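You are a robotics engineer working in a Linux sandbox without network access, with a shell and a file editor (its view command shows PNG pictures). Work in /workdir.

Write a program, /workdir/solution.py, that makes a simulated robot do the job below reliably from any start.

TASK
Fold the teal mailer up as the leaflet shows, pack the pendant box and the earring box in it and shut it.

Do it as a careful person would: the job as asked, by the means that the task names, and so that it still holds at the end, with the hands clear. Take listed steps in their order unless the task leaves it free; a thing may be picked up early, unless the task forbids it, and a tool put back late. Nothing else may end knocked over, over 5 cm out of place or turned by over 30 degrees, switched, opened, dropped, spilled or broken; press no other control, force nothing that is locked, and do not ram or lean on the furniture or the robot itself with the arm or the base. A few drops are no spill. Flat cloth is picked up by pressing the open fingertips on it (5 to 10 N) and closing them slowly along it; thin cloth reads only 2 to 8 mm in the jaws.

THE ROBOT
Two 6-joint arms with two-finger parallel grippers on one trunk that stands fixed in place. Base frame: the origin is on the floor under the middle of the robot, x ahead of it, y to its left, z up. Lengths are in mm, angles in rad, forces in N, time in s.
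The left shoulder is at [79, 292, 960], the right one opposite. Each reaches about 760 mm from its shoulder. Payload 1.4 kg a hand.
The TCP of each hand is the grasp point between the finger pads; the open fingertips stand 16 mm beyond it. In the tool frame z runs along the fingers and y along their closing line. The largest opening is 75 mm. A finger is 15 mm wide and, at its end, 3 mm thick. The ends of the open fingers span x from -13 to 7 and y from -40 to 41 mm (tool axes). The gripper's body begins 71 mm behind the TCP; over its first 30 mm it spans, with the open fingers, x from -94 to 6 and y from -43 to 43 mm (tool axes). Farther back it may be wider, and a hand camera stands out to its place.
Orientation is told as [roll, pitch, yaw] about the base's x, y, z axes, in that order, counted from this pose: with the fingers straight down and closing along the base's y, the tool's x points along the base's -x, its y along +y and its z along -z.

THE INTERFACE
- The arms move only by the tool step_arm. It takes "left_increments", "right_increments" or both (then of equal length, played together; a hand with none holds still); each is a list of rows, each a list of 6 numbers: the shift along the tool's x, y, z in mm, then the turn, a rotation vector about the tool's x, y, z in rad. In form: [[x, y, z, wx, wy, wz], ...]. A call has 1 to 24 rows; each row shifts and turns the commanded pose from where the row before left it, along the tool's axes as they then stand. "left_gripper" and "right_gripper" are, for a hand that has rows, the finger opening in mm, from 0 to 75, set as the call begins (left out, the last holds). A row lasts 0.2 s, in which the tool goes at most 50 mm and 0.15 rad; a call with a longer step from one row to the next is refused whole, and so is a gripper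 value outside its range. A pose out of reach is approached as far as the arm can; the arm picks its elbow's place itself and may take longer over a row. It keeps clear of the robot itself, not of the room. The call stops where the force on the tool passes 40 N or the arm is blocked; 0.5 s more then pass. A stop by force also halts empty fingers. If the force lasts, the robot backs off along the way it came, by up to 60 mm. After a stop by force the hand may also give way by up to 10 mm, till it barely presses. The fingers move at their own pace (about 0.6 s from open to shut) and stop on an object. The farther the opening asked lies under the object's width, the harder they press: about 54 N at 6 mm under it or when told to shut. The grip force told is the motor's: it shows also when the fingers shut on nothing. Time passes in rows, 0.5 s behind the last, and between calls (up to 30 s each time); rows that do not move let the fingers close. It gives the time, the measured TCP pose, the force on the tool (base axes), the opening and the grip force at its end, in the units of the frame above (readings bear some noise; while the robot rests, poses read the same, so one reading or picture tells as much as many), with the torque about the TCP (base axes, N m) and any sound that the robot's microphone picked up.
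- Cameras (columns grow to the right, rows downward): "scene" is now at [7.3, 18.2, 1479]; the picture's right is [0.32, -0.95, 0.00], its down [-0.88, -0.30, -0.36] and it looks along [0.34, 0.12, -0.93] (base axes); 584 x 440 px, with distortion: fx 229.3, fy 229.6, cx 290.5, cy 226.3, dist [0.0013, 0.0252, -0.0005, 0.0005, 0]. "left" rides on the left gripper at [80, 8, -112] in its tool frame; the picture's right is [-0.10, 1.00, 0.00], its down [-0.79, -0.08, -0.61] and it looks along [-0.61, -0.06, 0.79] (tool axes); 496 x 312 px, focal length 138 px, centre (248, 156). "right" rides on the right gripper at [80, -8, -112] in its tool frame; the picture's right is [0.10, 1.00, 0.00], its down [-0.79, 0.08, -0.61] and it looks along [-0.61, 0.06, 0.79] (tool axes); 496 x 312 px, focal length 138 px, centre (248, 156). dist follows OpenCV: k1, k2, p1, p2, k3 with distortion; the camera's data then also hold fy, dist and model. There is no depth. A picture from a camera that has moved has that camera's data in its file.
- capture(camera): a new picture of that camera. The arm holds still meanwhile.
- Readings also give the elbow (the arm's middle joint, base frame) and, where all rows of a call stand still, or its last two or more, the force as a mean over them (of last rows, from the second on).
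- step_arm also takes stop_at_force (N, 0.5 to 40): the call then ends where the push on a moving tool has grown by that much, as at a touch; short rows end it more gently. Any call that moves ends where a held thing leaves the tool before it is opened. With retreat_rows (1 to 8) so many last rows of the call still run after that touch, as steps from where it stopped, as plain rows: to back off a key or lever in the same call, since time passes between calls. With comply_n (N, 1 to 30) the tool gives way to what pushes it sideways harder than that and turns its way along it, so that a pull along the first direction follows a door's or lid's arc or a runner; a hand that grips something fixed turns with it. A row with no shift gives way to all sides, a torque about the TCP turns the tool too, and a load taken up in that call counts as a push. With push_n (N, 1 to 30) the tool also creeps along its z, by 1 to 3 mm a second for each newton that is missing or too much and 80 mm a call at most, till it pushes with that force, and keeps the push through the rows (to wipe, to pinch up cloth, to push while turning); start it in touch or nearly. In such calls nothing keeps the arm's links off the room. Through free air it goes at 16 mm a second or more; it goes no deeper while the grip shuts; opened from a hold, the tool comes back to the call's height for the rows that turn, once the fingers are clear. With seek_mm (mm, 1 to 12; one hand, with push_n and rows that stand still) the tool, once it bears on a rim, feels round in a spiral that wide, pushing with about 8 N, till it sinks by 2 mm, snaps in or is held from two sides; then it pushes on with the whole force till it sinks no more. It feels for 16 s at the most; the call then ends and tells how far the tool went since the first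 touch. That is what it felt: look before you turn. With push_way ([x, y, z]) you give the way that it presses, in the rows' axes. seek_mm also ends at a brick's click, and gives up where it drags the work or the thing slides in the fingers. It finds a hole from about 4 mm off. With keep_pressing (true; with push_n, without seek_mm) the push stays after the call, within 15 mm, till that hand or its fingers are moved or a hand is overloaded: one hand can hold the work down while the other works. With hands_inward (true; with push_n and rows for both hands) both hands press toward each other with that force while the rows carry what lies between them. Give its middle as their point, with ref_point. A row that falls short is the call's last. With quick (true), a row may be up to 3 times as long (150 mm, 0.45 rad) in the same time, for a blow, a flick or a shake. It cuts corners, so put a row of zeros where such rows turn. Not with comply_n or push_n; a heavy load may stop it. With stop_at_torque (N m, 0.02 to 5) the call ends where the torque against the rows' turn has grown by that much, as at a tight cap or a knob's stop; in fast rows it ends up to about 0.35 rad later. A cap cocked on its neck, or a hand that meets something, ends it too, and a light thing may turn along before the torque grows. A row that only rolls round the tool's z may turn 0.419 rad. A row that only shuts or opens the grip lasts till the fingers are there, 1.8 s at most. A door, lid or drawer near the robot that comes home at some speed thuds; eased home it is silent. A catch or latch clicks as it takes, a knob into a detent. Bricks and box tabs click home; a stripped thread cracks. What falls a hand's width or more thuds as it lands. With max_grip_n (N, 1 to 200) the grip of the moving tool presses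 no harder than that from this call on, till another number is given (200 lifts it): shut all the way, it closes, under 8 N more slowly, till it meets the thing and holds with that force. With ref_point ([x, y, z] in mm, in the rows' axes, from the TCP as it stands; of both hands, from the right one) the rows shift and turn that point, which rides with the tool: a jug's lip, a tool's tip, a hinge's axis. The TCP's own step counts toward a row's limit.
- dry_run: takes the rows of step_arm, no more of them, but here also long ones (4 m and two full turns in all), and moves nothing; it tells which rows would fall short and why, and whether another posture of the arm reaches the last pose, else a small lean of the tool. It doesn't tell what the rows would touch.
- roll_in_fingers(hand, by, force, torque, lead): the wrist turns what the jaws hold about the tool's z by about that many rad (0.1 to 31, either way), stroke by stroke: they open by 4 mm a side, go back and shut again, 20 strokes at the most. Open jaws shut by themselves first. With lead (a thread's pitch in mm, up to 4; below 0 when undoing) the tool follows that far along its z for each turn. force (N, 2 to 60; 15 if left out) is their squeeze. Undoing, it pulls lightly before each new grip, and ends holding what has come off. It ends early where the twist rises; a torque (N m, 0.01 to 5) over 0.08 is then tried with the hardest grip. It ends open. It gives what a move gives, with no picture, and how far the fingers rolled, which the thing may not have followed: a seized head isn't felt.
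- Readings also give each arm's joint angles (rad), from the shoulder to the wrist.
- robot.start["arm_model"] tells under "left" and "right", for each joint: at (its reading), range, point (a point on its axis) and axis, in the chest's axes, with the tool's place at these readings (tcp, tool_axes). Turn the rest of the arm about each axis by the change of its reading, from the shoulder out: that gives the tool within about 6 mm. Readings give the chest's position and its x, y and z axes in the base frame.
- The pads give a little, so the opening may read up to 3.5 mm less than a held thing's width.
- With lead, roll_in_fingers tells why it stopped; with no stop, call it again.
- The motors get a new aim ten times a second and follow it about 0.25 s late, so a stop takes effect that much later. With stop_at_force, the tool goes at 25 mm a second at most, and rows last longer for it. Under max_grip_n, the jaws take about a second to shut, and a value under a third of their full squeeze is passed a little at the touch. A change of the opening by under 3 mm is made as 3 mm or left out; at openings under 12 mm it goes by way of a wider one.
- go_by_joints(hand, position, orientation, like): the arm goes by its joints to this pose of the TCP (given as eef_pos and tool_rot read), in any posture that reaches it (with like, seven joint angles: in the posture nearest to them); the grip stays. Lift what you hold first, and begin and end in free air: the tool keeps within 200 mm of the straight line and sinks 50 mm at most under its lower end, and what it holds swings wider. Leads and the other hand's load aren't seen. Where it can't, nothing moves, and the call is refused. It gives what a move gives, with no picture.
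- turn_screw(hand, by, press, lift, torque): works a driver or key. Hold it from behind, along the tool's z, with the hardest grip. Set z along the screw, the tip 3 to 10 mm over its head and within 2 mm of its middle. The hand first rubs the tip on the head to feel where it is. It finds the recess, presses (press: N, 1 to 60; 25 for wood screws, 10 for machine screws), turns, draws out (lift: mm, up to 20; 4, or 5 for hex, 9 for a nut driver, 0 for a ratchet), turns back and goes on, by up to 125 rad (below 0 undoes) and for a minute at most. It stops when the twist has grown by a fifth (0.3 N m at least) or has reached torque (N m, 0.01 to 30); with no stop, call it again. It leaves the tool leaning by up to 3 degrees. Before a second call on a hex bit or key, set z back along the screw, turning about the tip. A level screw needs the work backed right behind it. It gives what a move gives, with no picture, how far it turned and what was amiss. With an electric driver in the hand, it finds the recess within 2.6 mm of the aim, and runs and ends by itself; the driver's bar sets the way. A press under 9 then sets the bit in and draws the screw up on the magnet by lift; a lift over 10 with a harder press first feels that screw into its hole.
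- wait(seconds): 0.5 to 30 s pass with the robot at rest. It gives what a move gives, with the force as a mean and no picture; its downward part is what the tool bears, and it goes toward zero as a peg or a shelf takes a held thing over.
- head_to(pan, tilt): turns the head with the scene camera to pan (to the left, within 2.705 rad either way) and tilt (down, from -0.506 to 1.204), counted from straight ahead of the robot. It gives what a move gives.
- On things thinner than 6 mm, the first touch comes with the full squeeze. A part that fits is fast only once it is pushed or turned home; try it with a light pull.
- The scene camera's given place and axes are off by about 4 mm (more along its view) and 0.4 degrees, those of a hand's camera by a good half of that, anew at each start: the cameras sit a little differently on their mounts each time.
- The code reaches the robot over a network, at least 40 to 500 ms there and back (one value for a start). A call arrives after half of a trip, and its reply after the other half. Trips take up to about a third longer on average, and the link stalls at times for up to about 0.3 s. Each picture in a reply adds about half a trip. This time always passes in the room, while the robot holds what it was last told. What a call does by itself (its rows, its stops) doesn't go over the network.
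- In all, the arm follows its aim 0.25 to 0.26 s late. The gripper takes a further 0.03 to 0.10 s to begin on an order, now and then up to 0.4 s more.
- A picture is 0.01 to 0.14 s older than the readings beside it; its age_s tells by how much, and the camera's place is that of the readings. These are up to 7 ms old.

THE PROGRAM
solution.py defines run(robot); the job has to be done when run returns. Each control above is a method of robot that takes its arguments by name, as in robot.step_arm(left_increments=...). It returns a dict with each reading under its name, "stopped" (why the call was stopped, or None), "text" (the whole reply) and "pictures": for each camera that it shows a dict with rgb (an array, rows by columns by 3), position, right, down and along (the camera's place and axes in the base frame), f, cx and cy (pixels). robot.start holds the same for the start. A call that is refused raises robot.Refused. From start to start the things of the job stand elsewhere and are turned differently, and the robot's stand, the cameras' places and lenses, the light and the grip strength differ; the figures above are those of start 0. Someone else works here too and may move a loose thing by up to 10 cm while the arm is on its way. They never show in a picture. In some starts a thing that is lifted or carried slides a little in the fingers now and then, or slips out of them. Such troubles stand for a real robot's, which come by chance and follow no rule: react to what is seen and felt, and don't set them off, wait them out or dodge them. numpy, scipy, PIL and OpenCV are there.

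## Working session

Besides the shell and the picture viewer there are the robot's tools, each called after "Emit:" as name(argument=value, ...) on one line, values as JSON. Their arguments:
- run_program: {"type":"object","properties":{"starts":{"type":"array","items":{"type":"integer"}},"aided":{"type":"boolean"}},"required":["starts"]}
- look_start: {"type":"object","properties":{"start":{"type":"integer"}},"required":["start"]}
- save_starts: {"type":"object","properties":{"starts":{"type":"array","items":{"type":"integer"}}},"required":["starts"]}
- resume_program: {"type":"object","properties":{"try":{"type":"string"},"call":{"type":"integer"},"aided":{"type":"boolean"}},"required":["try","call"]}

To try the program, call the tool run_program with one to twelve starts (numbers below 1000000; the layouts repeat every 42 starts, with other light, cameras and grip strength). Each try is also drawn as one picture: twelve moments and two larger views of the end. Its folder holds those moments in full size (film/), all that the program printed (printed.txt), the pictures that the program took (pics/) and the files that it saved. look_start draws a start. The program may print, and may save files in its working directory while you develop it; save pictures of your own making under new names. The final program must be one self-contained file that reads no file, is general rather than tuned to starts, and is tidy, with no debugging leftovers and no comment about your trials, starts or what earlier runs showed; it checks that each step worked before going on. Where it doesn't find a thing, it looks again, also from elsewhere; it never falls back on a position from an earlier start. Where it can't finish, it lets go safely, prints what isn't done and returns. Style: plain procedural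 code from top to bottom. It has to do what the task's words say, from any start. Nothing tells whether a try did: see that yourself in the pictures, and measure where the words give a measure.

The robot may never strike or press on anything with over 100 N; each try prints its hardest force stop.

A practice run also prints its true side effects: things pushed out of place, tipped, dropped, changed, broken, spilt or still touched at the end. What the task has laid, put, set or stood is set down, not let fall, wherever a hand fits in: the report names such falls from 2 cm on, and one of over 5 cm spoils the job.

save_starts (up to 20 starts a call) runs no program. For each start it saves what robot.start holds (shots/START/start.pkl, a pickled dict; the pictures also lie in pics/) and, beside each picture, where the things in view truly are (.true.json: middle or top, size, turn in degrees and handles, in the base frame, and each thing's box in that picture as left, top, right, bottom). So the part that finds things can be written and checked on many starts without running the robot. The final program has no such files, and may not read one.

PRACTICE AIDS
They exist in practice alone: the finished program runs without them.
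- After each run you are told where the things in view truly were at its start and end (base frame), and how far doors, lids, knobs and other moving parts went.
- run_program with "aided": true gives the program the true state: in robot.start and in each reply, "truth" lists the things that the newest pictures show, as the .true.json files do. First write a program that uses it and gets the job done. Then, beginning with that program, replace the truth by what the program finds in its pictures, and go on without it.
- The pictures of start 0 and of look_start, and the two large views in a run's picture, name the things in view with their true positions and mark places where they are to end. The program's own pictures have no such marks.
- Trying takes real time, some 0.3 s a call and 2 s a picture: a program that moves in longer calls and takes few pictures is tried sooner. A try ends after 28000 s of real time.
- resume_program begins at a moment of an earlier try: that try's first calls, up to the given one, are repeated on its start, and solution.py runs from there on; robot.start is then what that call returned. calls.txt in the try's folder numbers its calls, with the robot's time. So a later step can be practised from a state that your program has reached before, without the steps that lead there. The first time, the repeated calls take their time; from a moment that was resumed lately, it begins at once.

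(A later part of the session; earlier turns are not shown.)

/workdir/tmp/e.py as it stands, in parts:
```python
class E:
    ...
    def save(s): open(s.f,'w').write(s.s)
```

View /workdir/runs/087_start220/film.png

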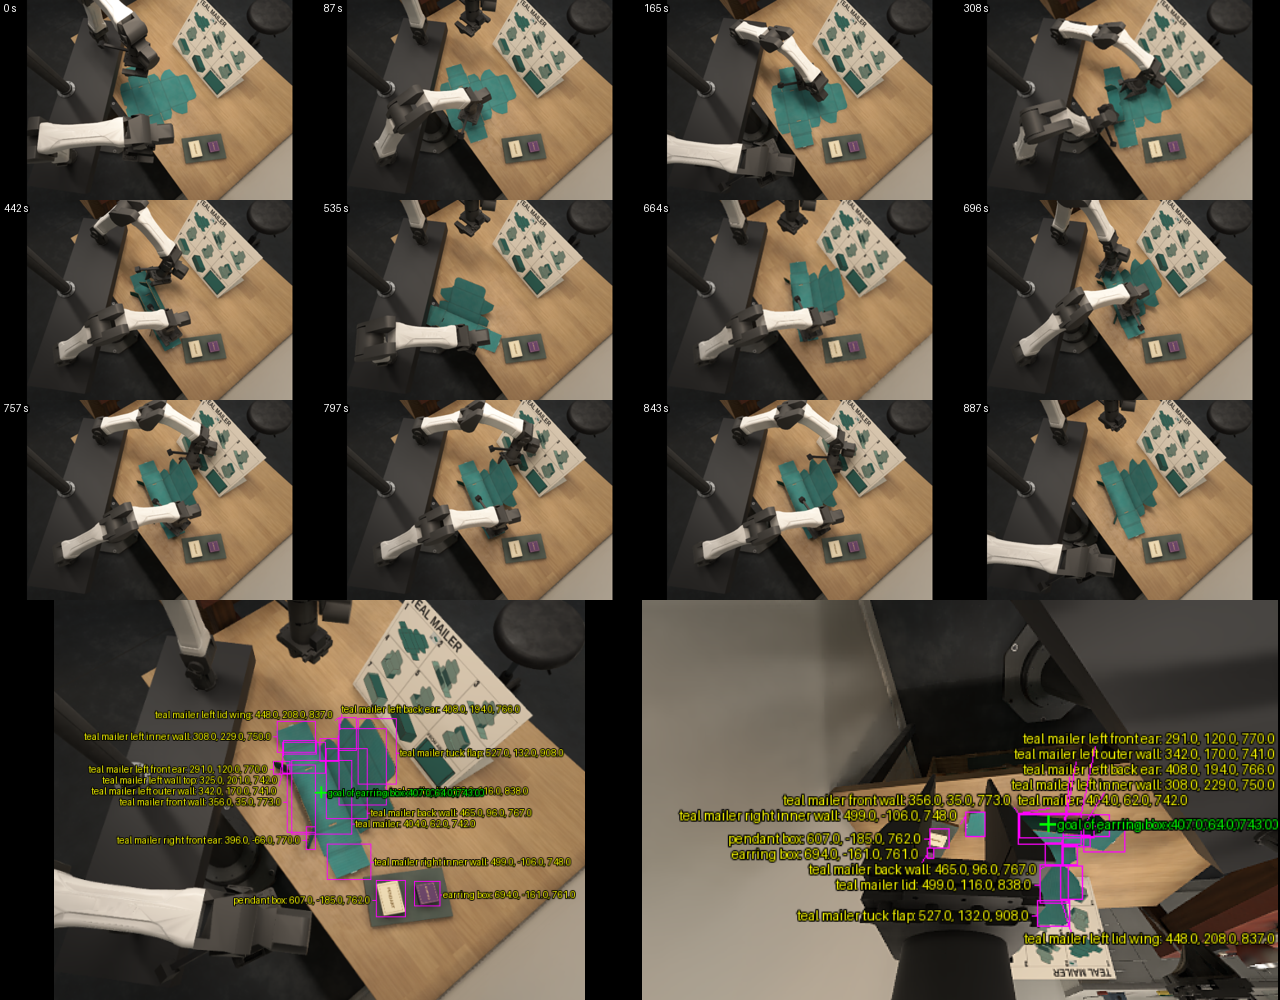

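View /workdir/runs/087_start226/film.png

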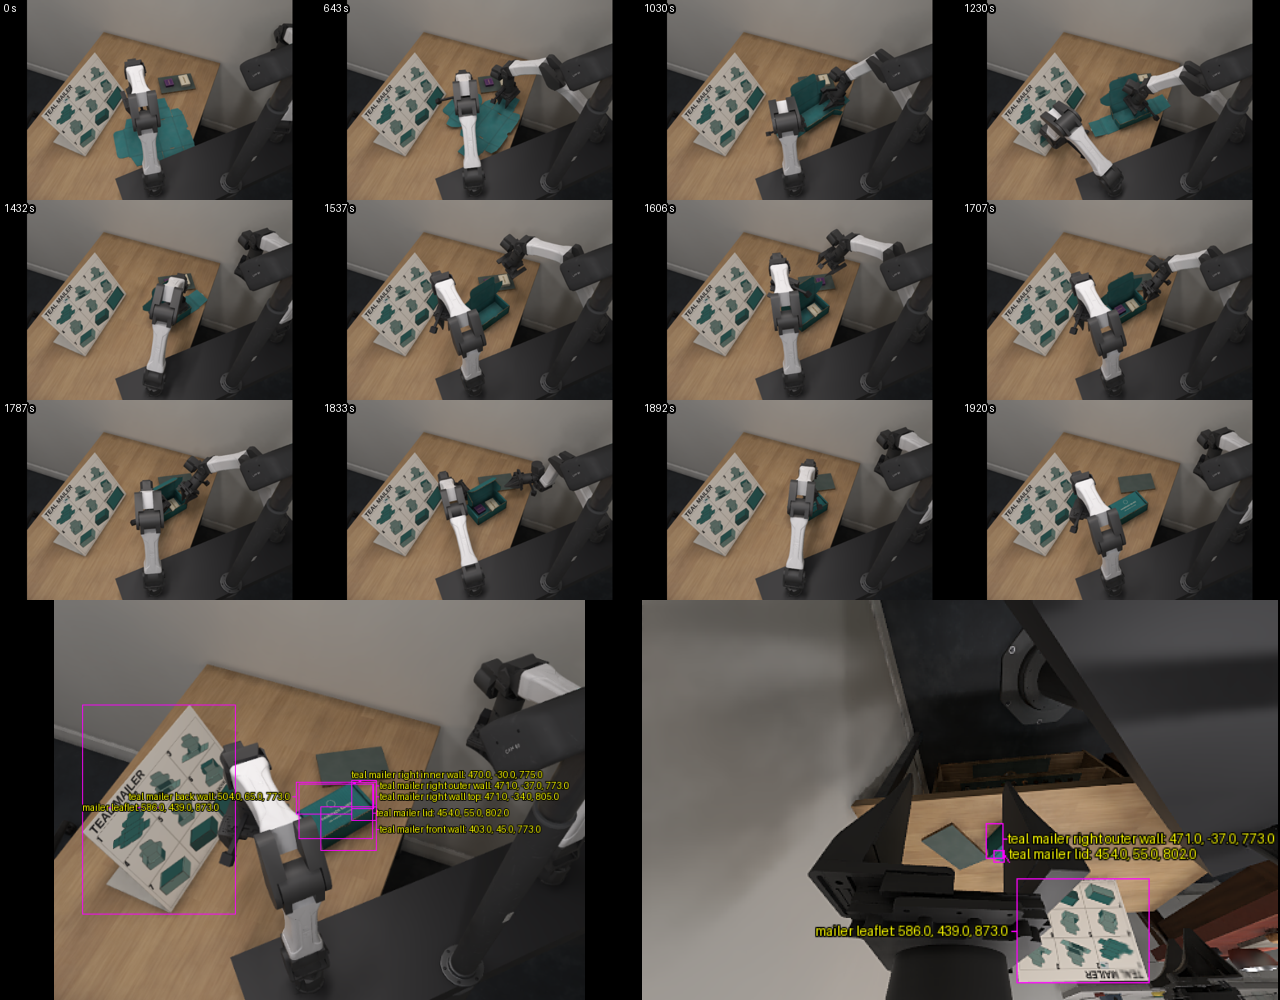

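```bash
cd /workdir && python3 - <<'E'
from PIL import Image, ImageDraw
import glob
for k,grp in enumerate(([213,216,217,222,228],[231,236,241,245,251])):
    W,H=390,294
    im=Image.new('RGB',(W*4,H*5))
    for r,s in enumerate(grp):
        fs=sorted(glob.glob(f'runs/087_start{s}/film/*.png'))[-5:]
        fs=[fs[0],fs[1],fs[2],fs[4]]
        for c,f in enumerate(fs):
            a=Image.open(f).convert('RGB'); w,h=a.size
            a=a.crop((int(w*.15),int(h*.15),int(w*.85),int(h*.85))).resize((W,H),Image.LANCZOS)
            ImageDraw.Draw(a).text((4,4),f'{s} '+f.split('_')[-1],fill='yellow')
            im.paste(a,(c*W,r*H))
    im.save(f'tmp/ends{k}.png')
E
for s in 213 216 217 222 226 228 231 236 241 245 251; do echo $s $(grep -c -i click runs/087_start$s/calls.txt) $(grep -c -i thud runs/087_start$s/calls.txt); done; tail -5 runs/087_start226/calls.txt | cut -c1-200
```

```text
213 0 0
216 0 0
217 0 0
222 0 0
226 0 0
228 0 0
231 0 0
236 0 0
241 0 0
245 0 0
251 0 0
1078 1912.8 s capture
1079 1912.9 s capture
1080 1913.0 s capture
1081 1917.8 s step_arm
1082 1920.4 s step_arm
```

View /workdir/tmp/ends0.png

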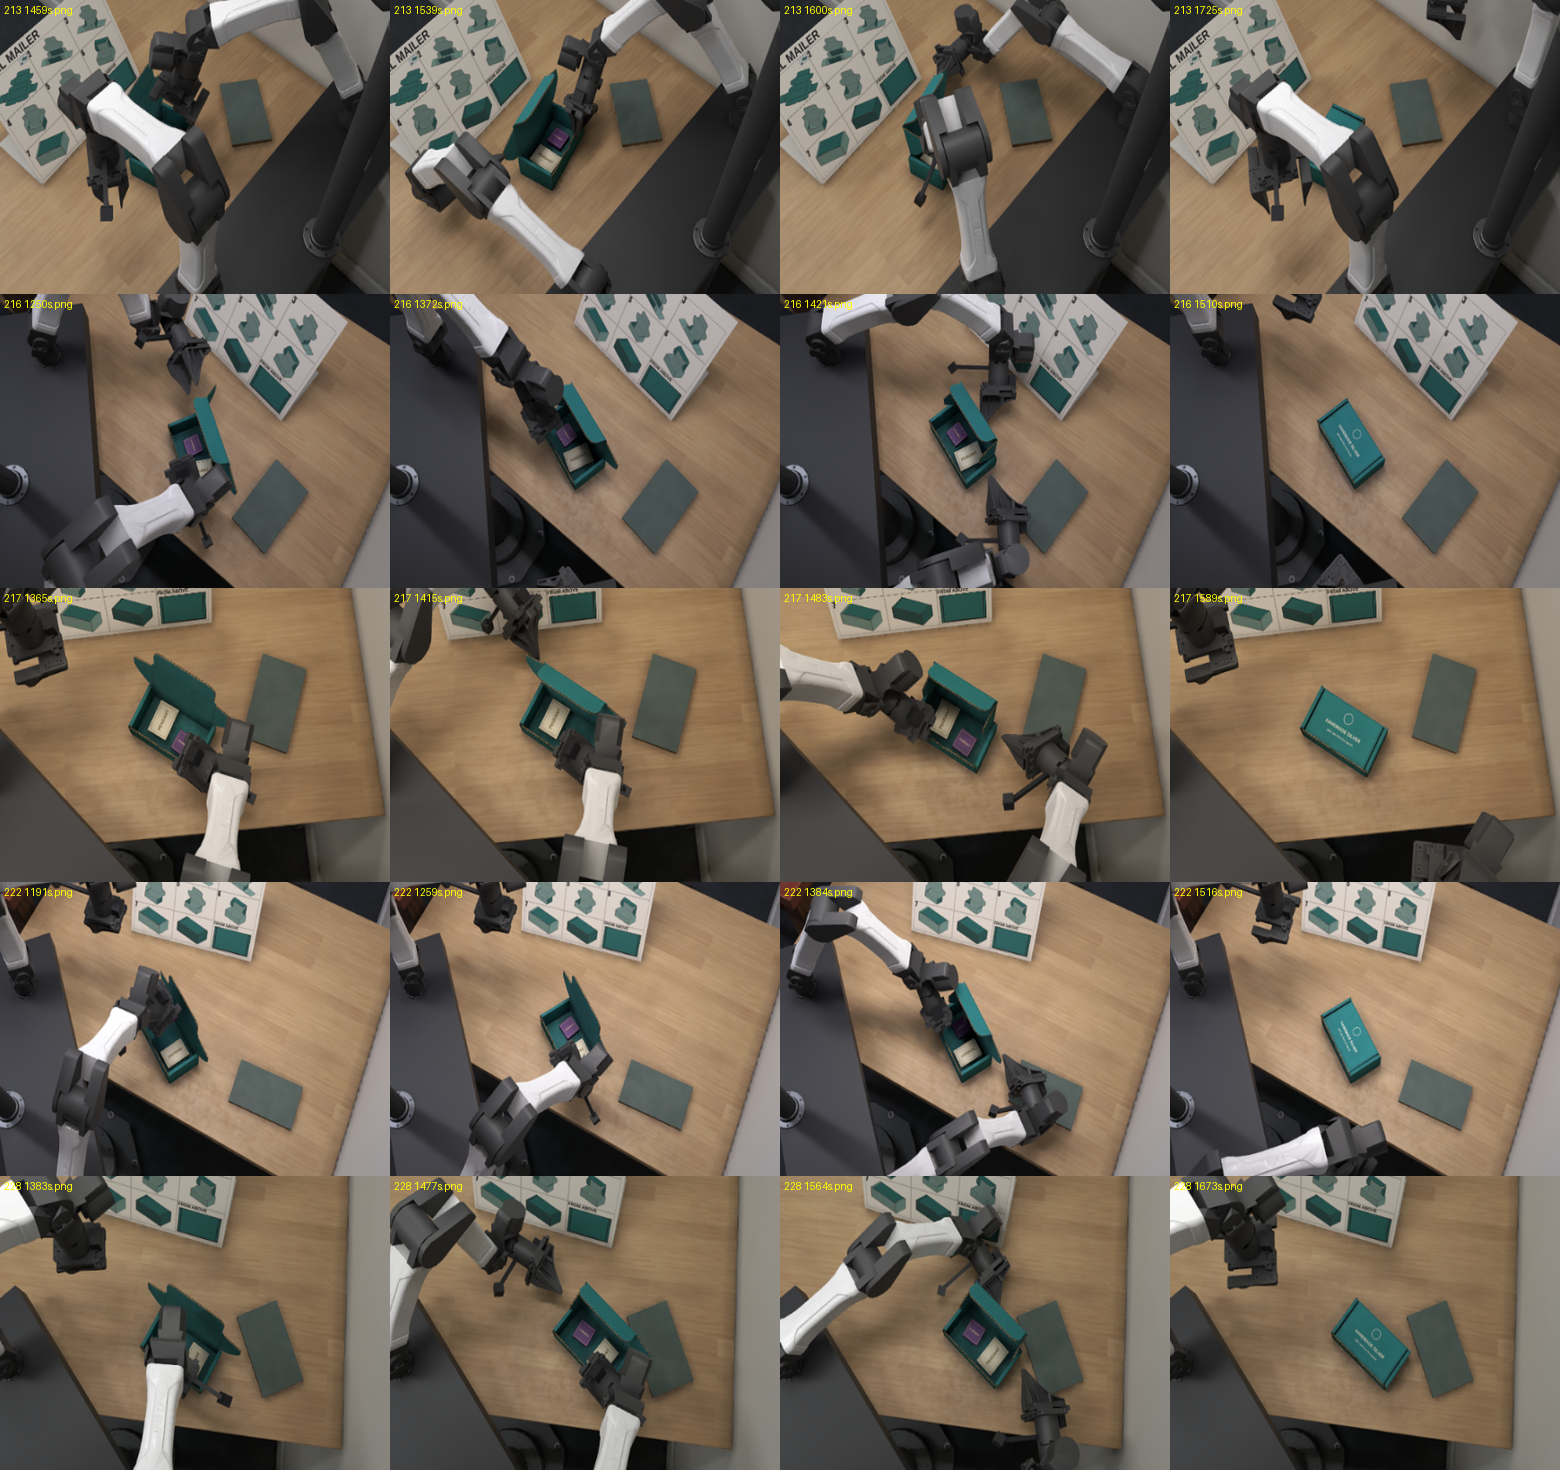

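View /workdir/tmp/ends1.png

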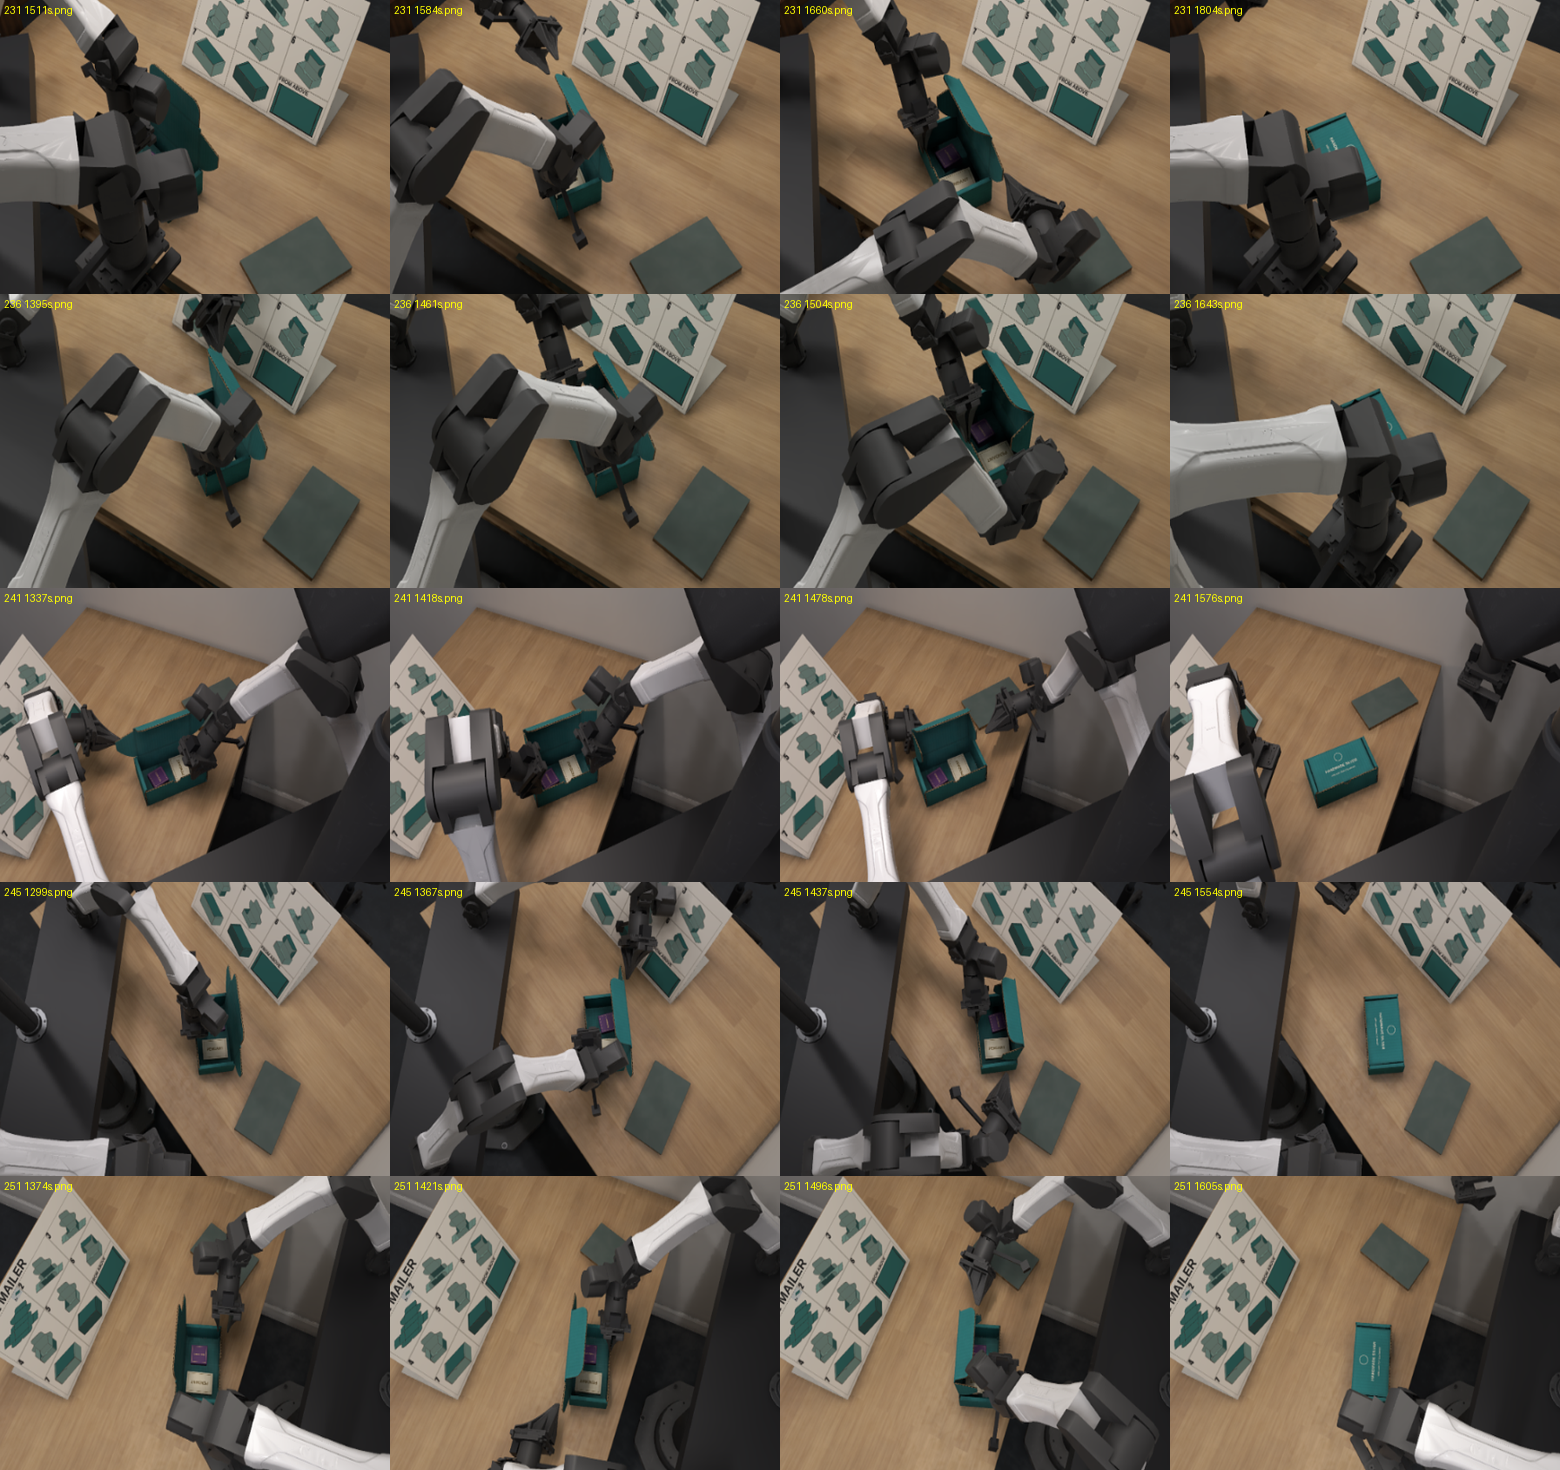

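```bash
cd /workdir && python3 - <<'E'
from PIL import Image, ImageDraw
import glob,os
t={}
for l in open('runs/087_start220/calls.txt'):
    p=l.split()
    try: t[int(p[0])]=float(p[1])
    except: pass
fs=[(int(os.path.basename(f).split('_')[0]),f) for f in sorted(glob.glob('runs/087_start220/pics/*scene.png'))]
print([(k,t.get(k)) for k,f in fs][-40:])
sel=fs[-30:][:20]
W,H=312,236
im=Image.new('RGB',(W*5,H*4))
for i,(k,f) in enumerate(sel):
    a=Image.open(f).convert('RGB'); w,h=a.size
    a=a.crop((int(w*.2),int(h*.2),int(w*.8),int(h*.85))).resize((W,H),Image.LANCZOS)
    ImageDraw.Draw(a).text((4,4),f'{k} {t.get(k)}',fill='yellow')
    im.paste(a,(i%5*W,i//5*H))
im.save('tmp/s220.png')
E
grep -n -i "trial\|start [0-9]\|layout\|debug\|todo\|earlier run\|pickle\|open(" solution.py; head -22 solution.py; grep -n "print(" solution.py
```

```text
[(206, 358.5), (225, 392.1), (232, 428.0), (241, 441.7), (253, 462.4), (259, 490.4), (269, 531.2), (274, 538.2), (280, 554.3), (286, 560.6), (290, 564.9), (296, 574.3), (301, 587.3), (308, 597.7), (313, 601.3), (322, 614.2), (334, 624.4), (339, 629.1), (350, 676.0), (361, 688.0), (365, 692.5), (377, 702.0), (387, 725.6), (398, 744.5), (402, 750.4), (412, 762.2), (423, 776.3), (434, 795.3), (437, 796.9), (449, 812.0), (452, 818.0), (462, 831.5), (467, 837.6), (477, 850.0), (487, 862.1), (492, 869.3), (502, None), (513, None), (516, None), (527, None)]
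"""Fold the teal mailer, pack the pendant box and the earring box in it, and shut it.

A model of the card (its place and the angle of every crease) and of the arms is fitted to the pictures
before and after each step. One hand holds the card while the other overbends a crease till it stays;
the stances for both are searched for in that model. A step that has not worked is tried again.
Lengths are in mm, angles in degrees, forces in N.
"""
import re

import cv2
import numpy as np
from scipy.optimize import least_squares
from scipy.spatial.transform import Rotation

HANDS = ('left', 'right')
TABLE = 740.0
S = {}


# ---------------------------------------------------------------- geometry

def turn(axis, degrees):
2316:            print('While trying to %s: %s.' % (what, trouble))
2388:        print('The mailer is folded, packed and shut.')
2390:        print('Not done: could not %s, nor go on to the steps after it.' % what)
```

View /workdir/tmp/s220.png

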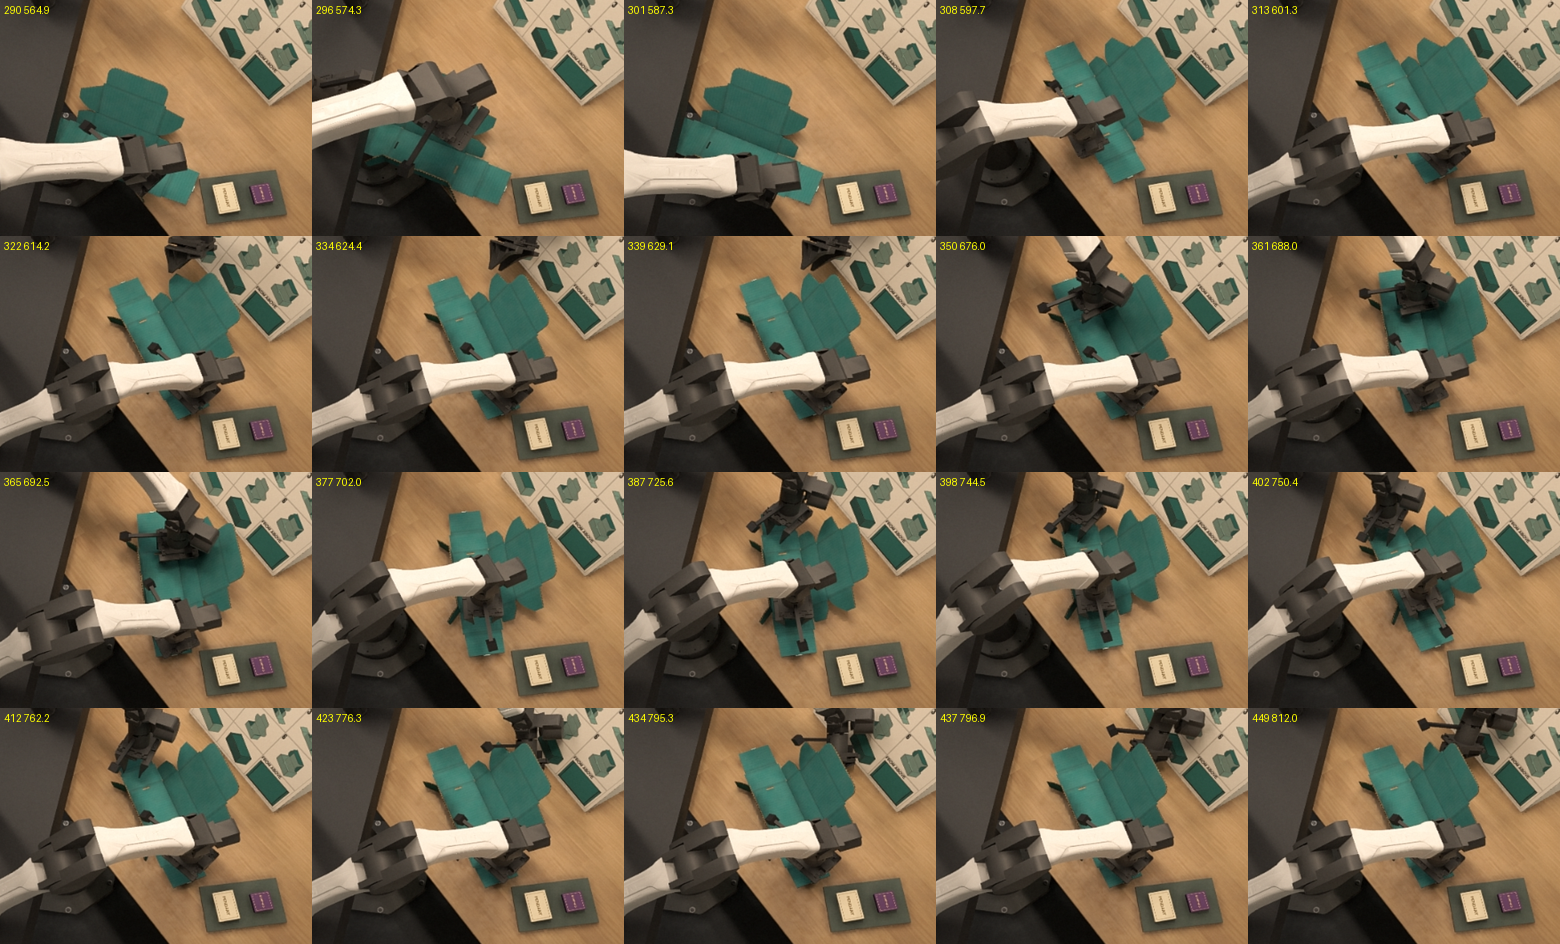

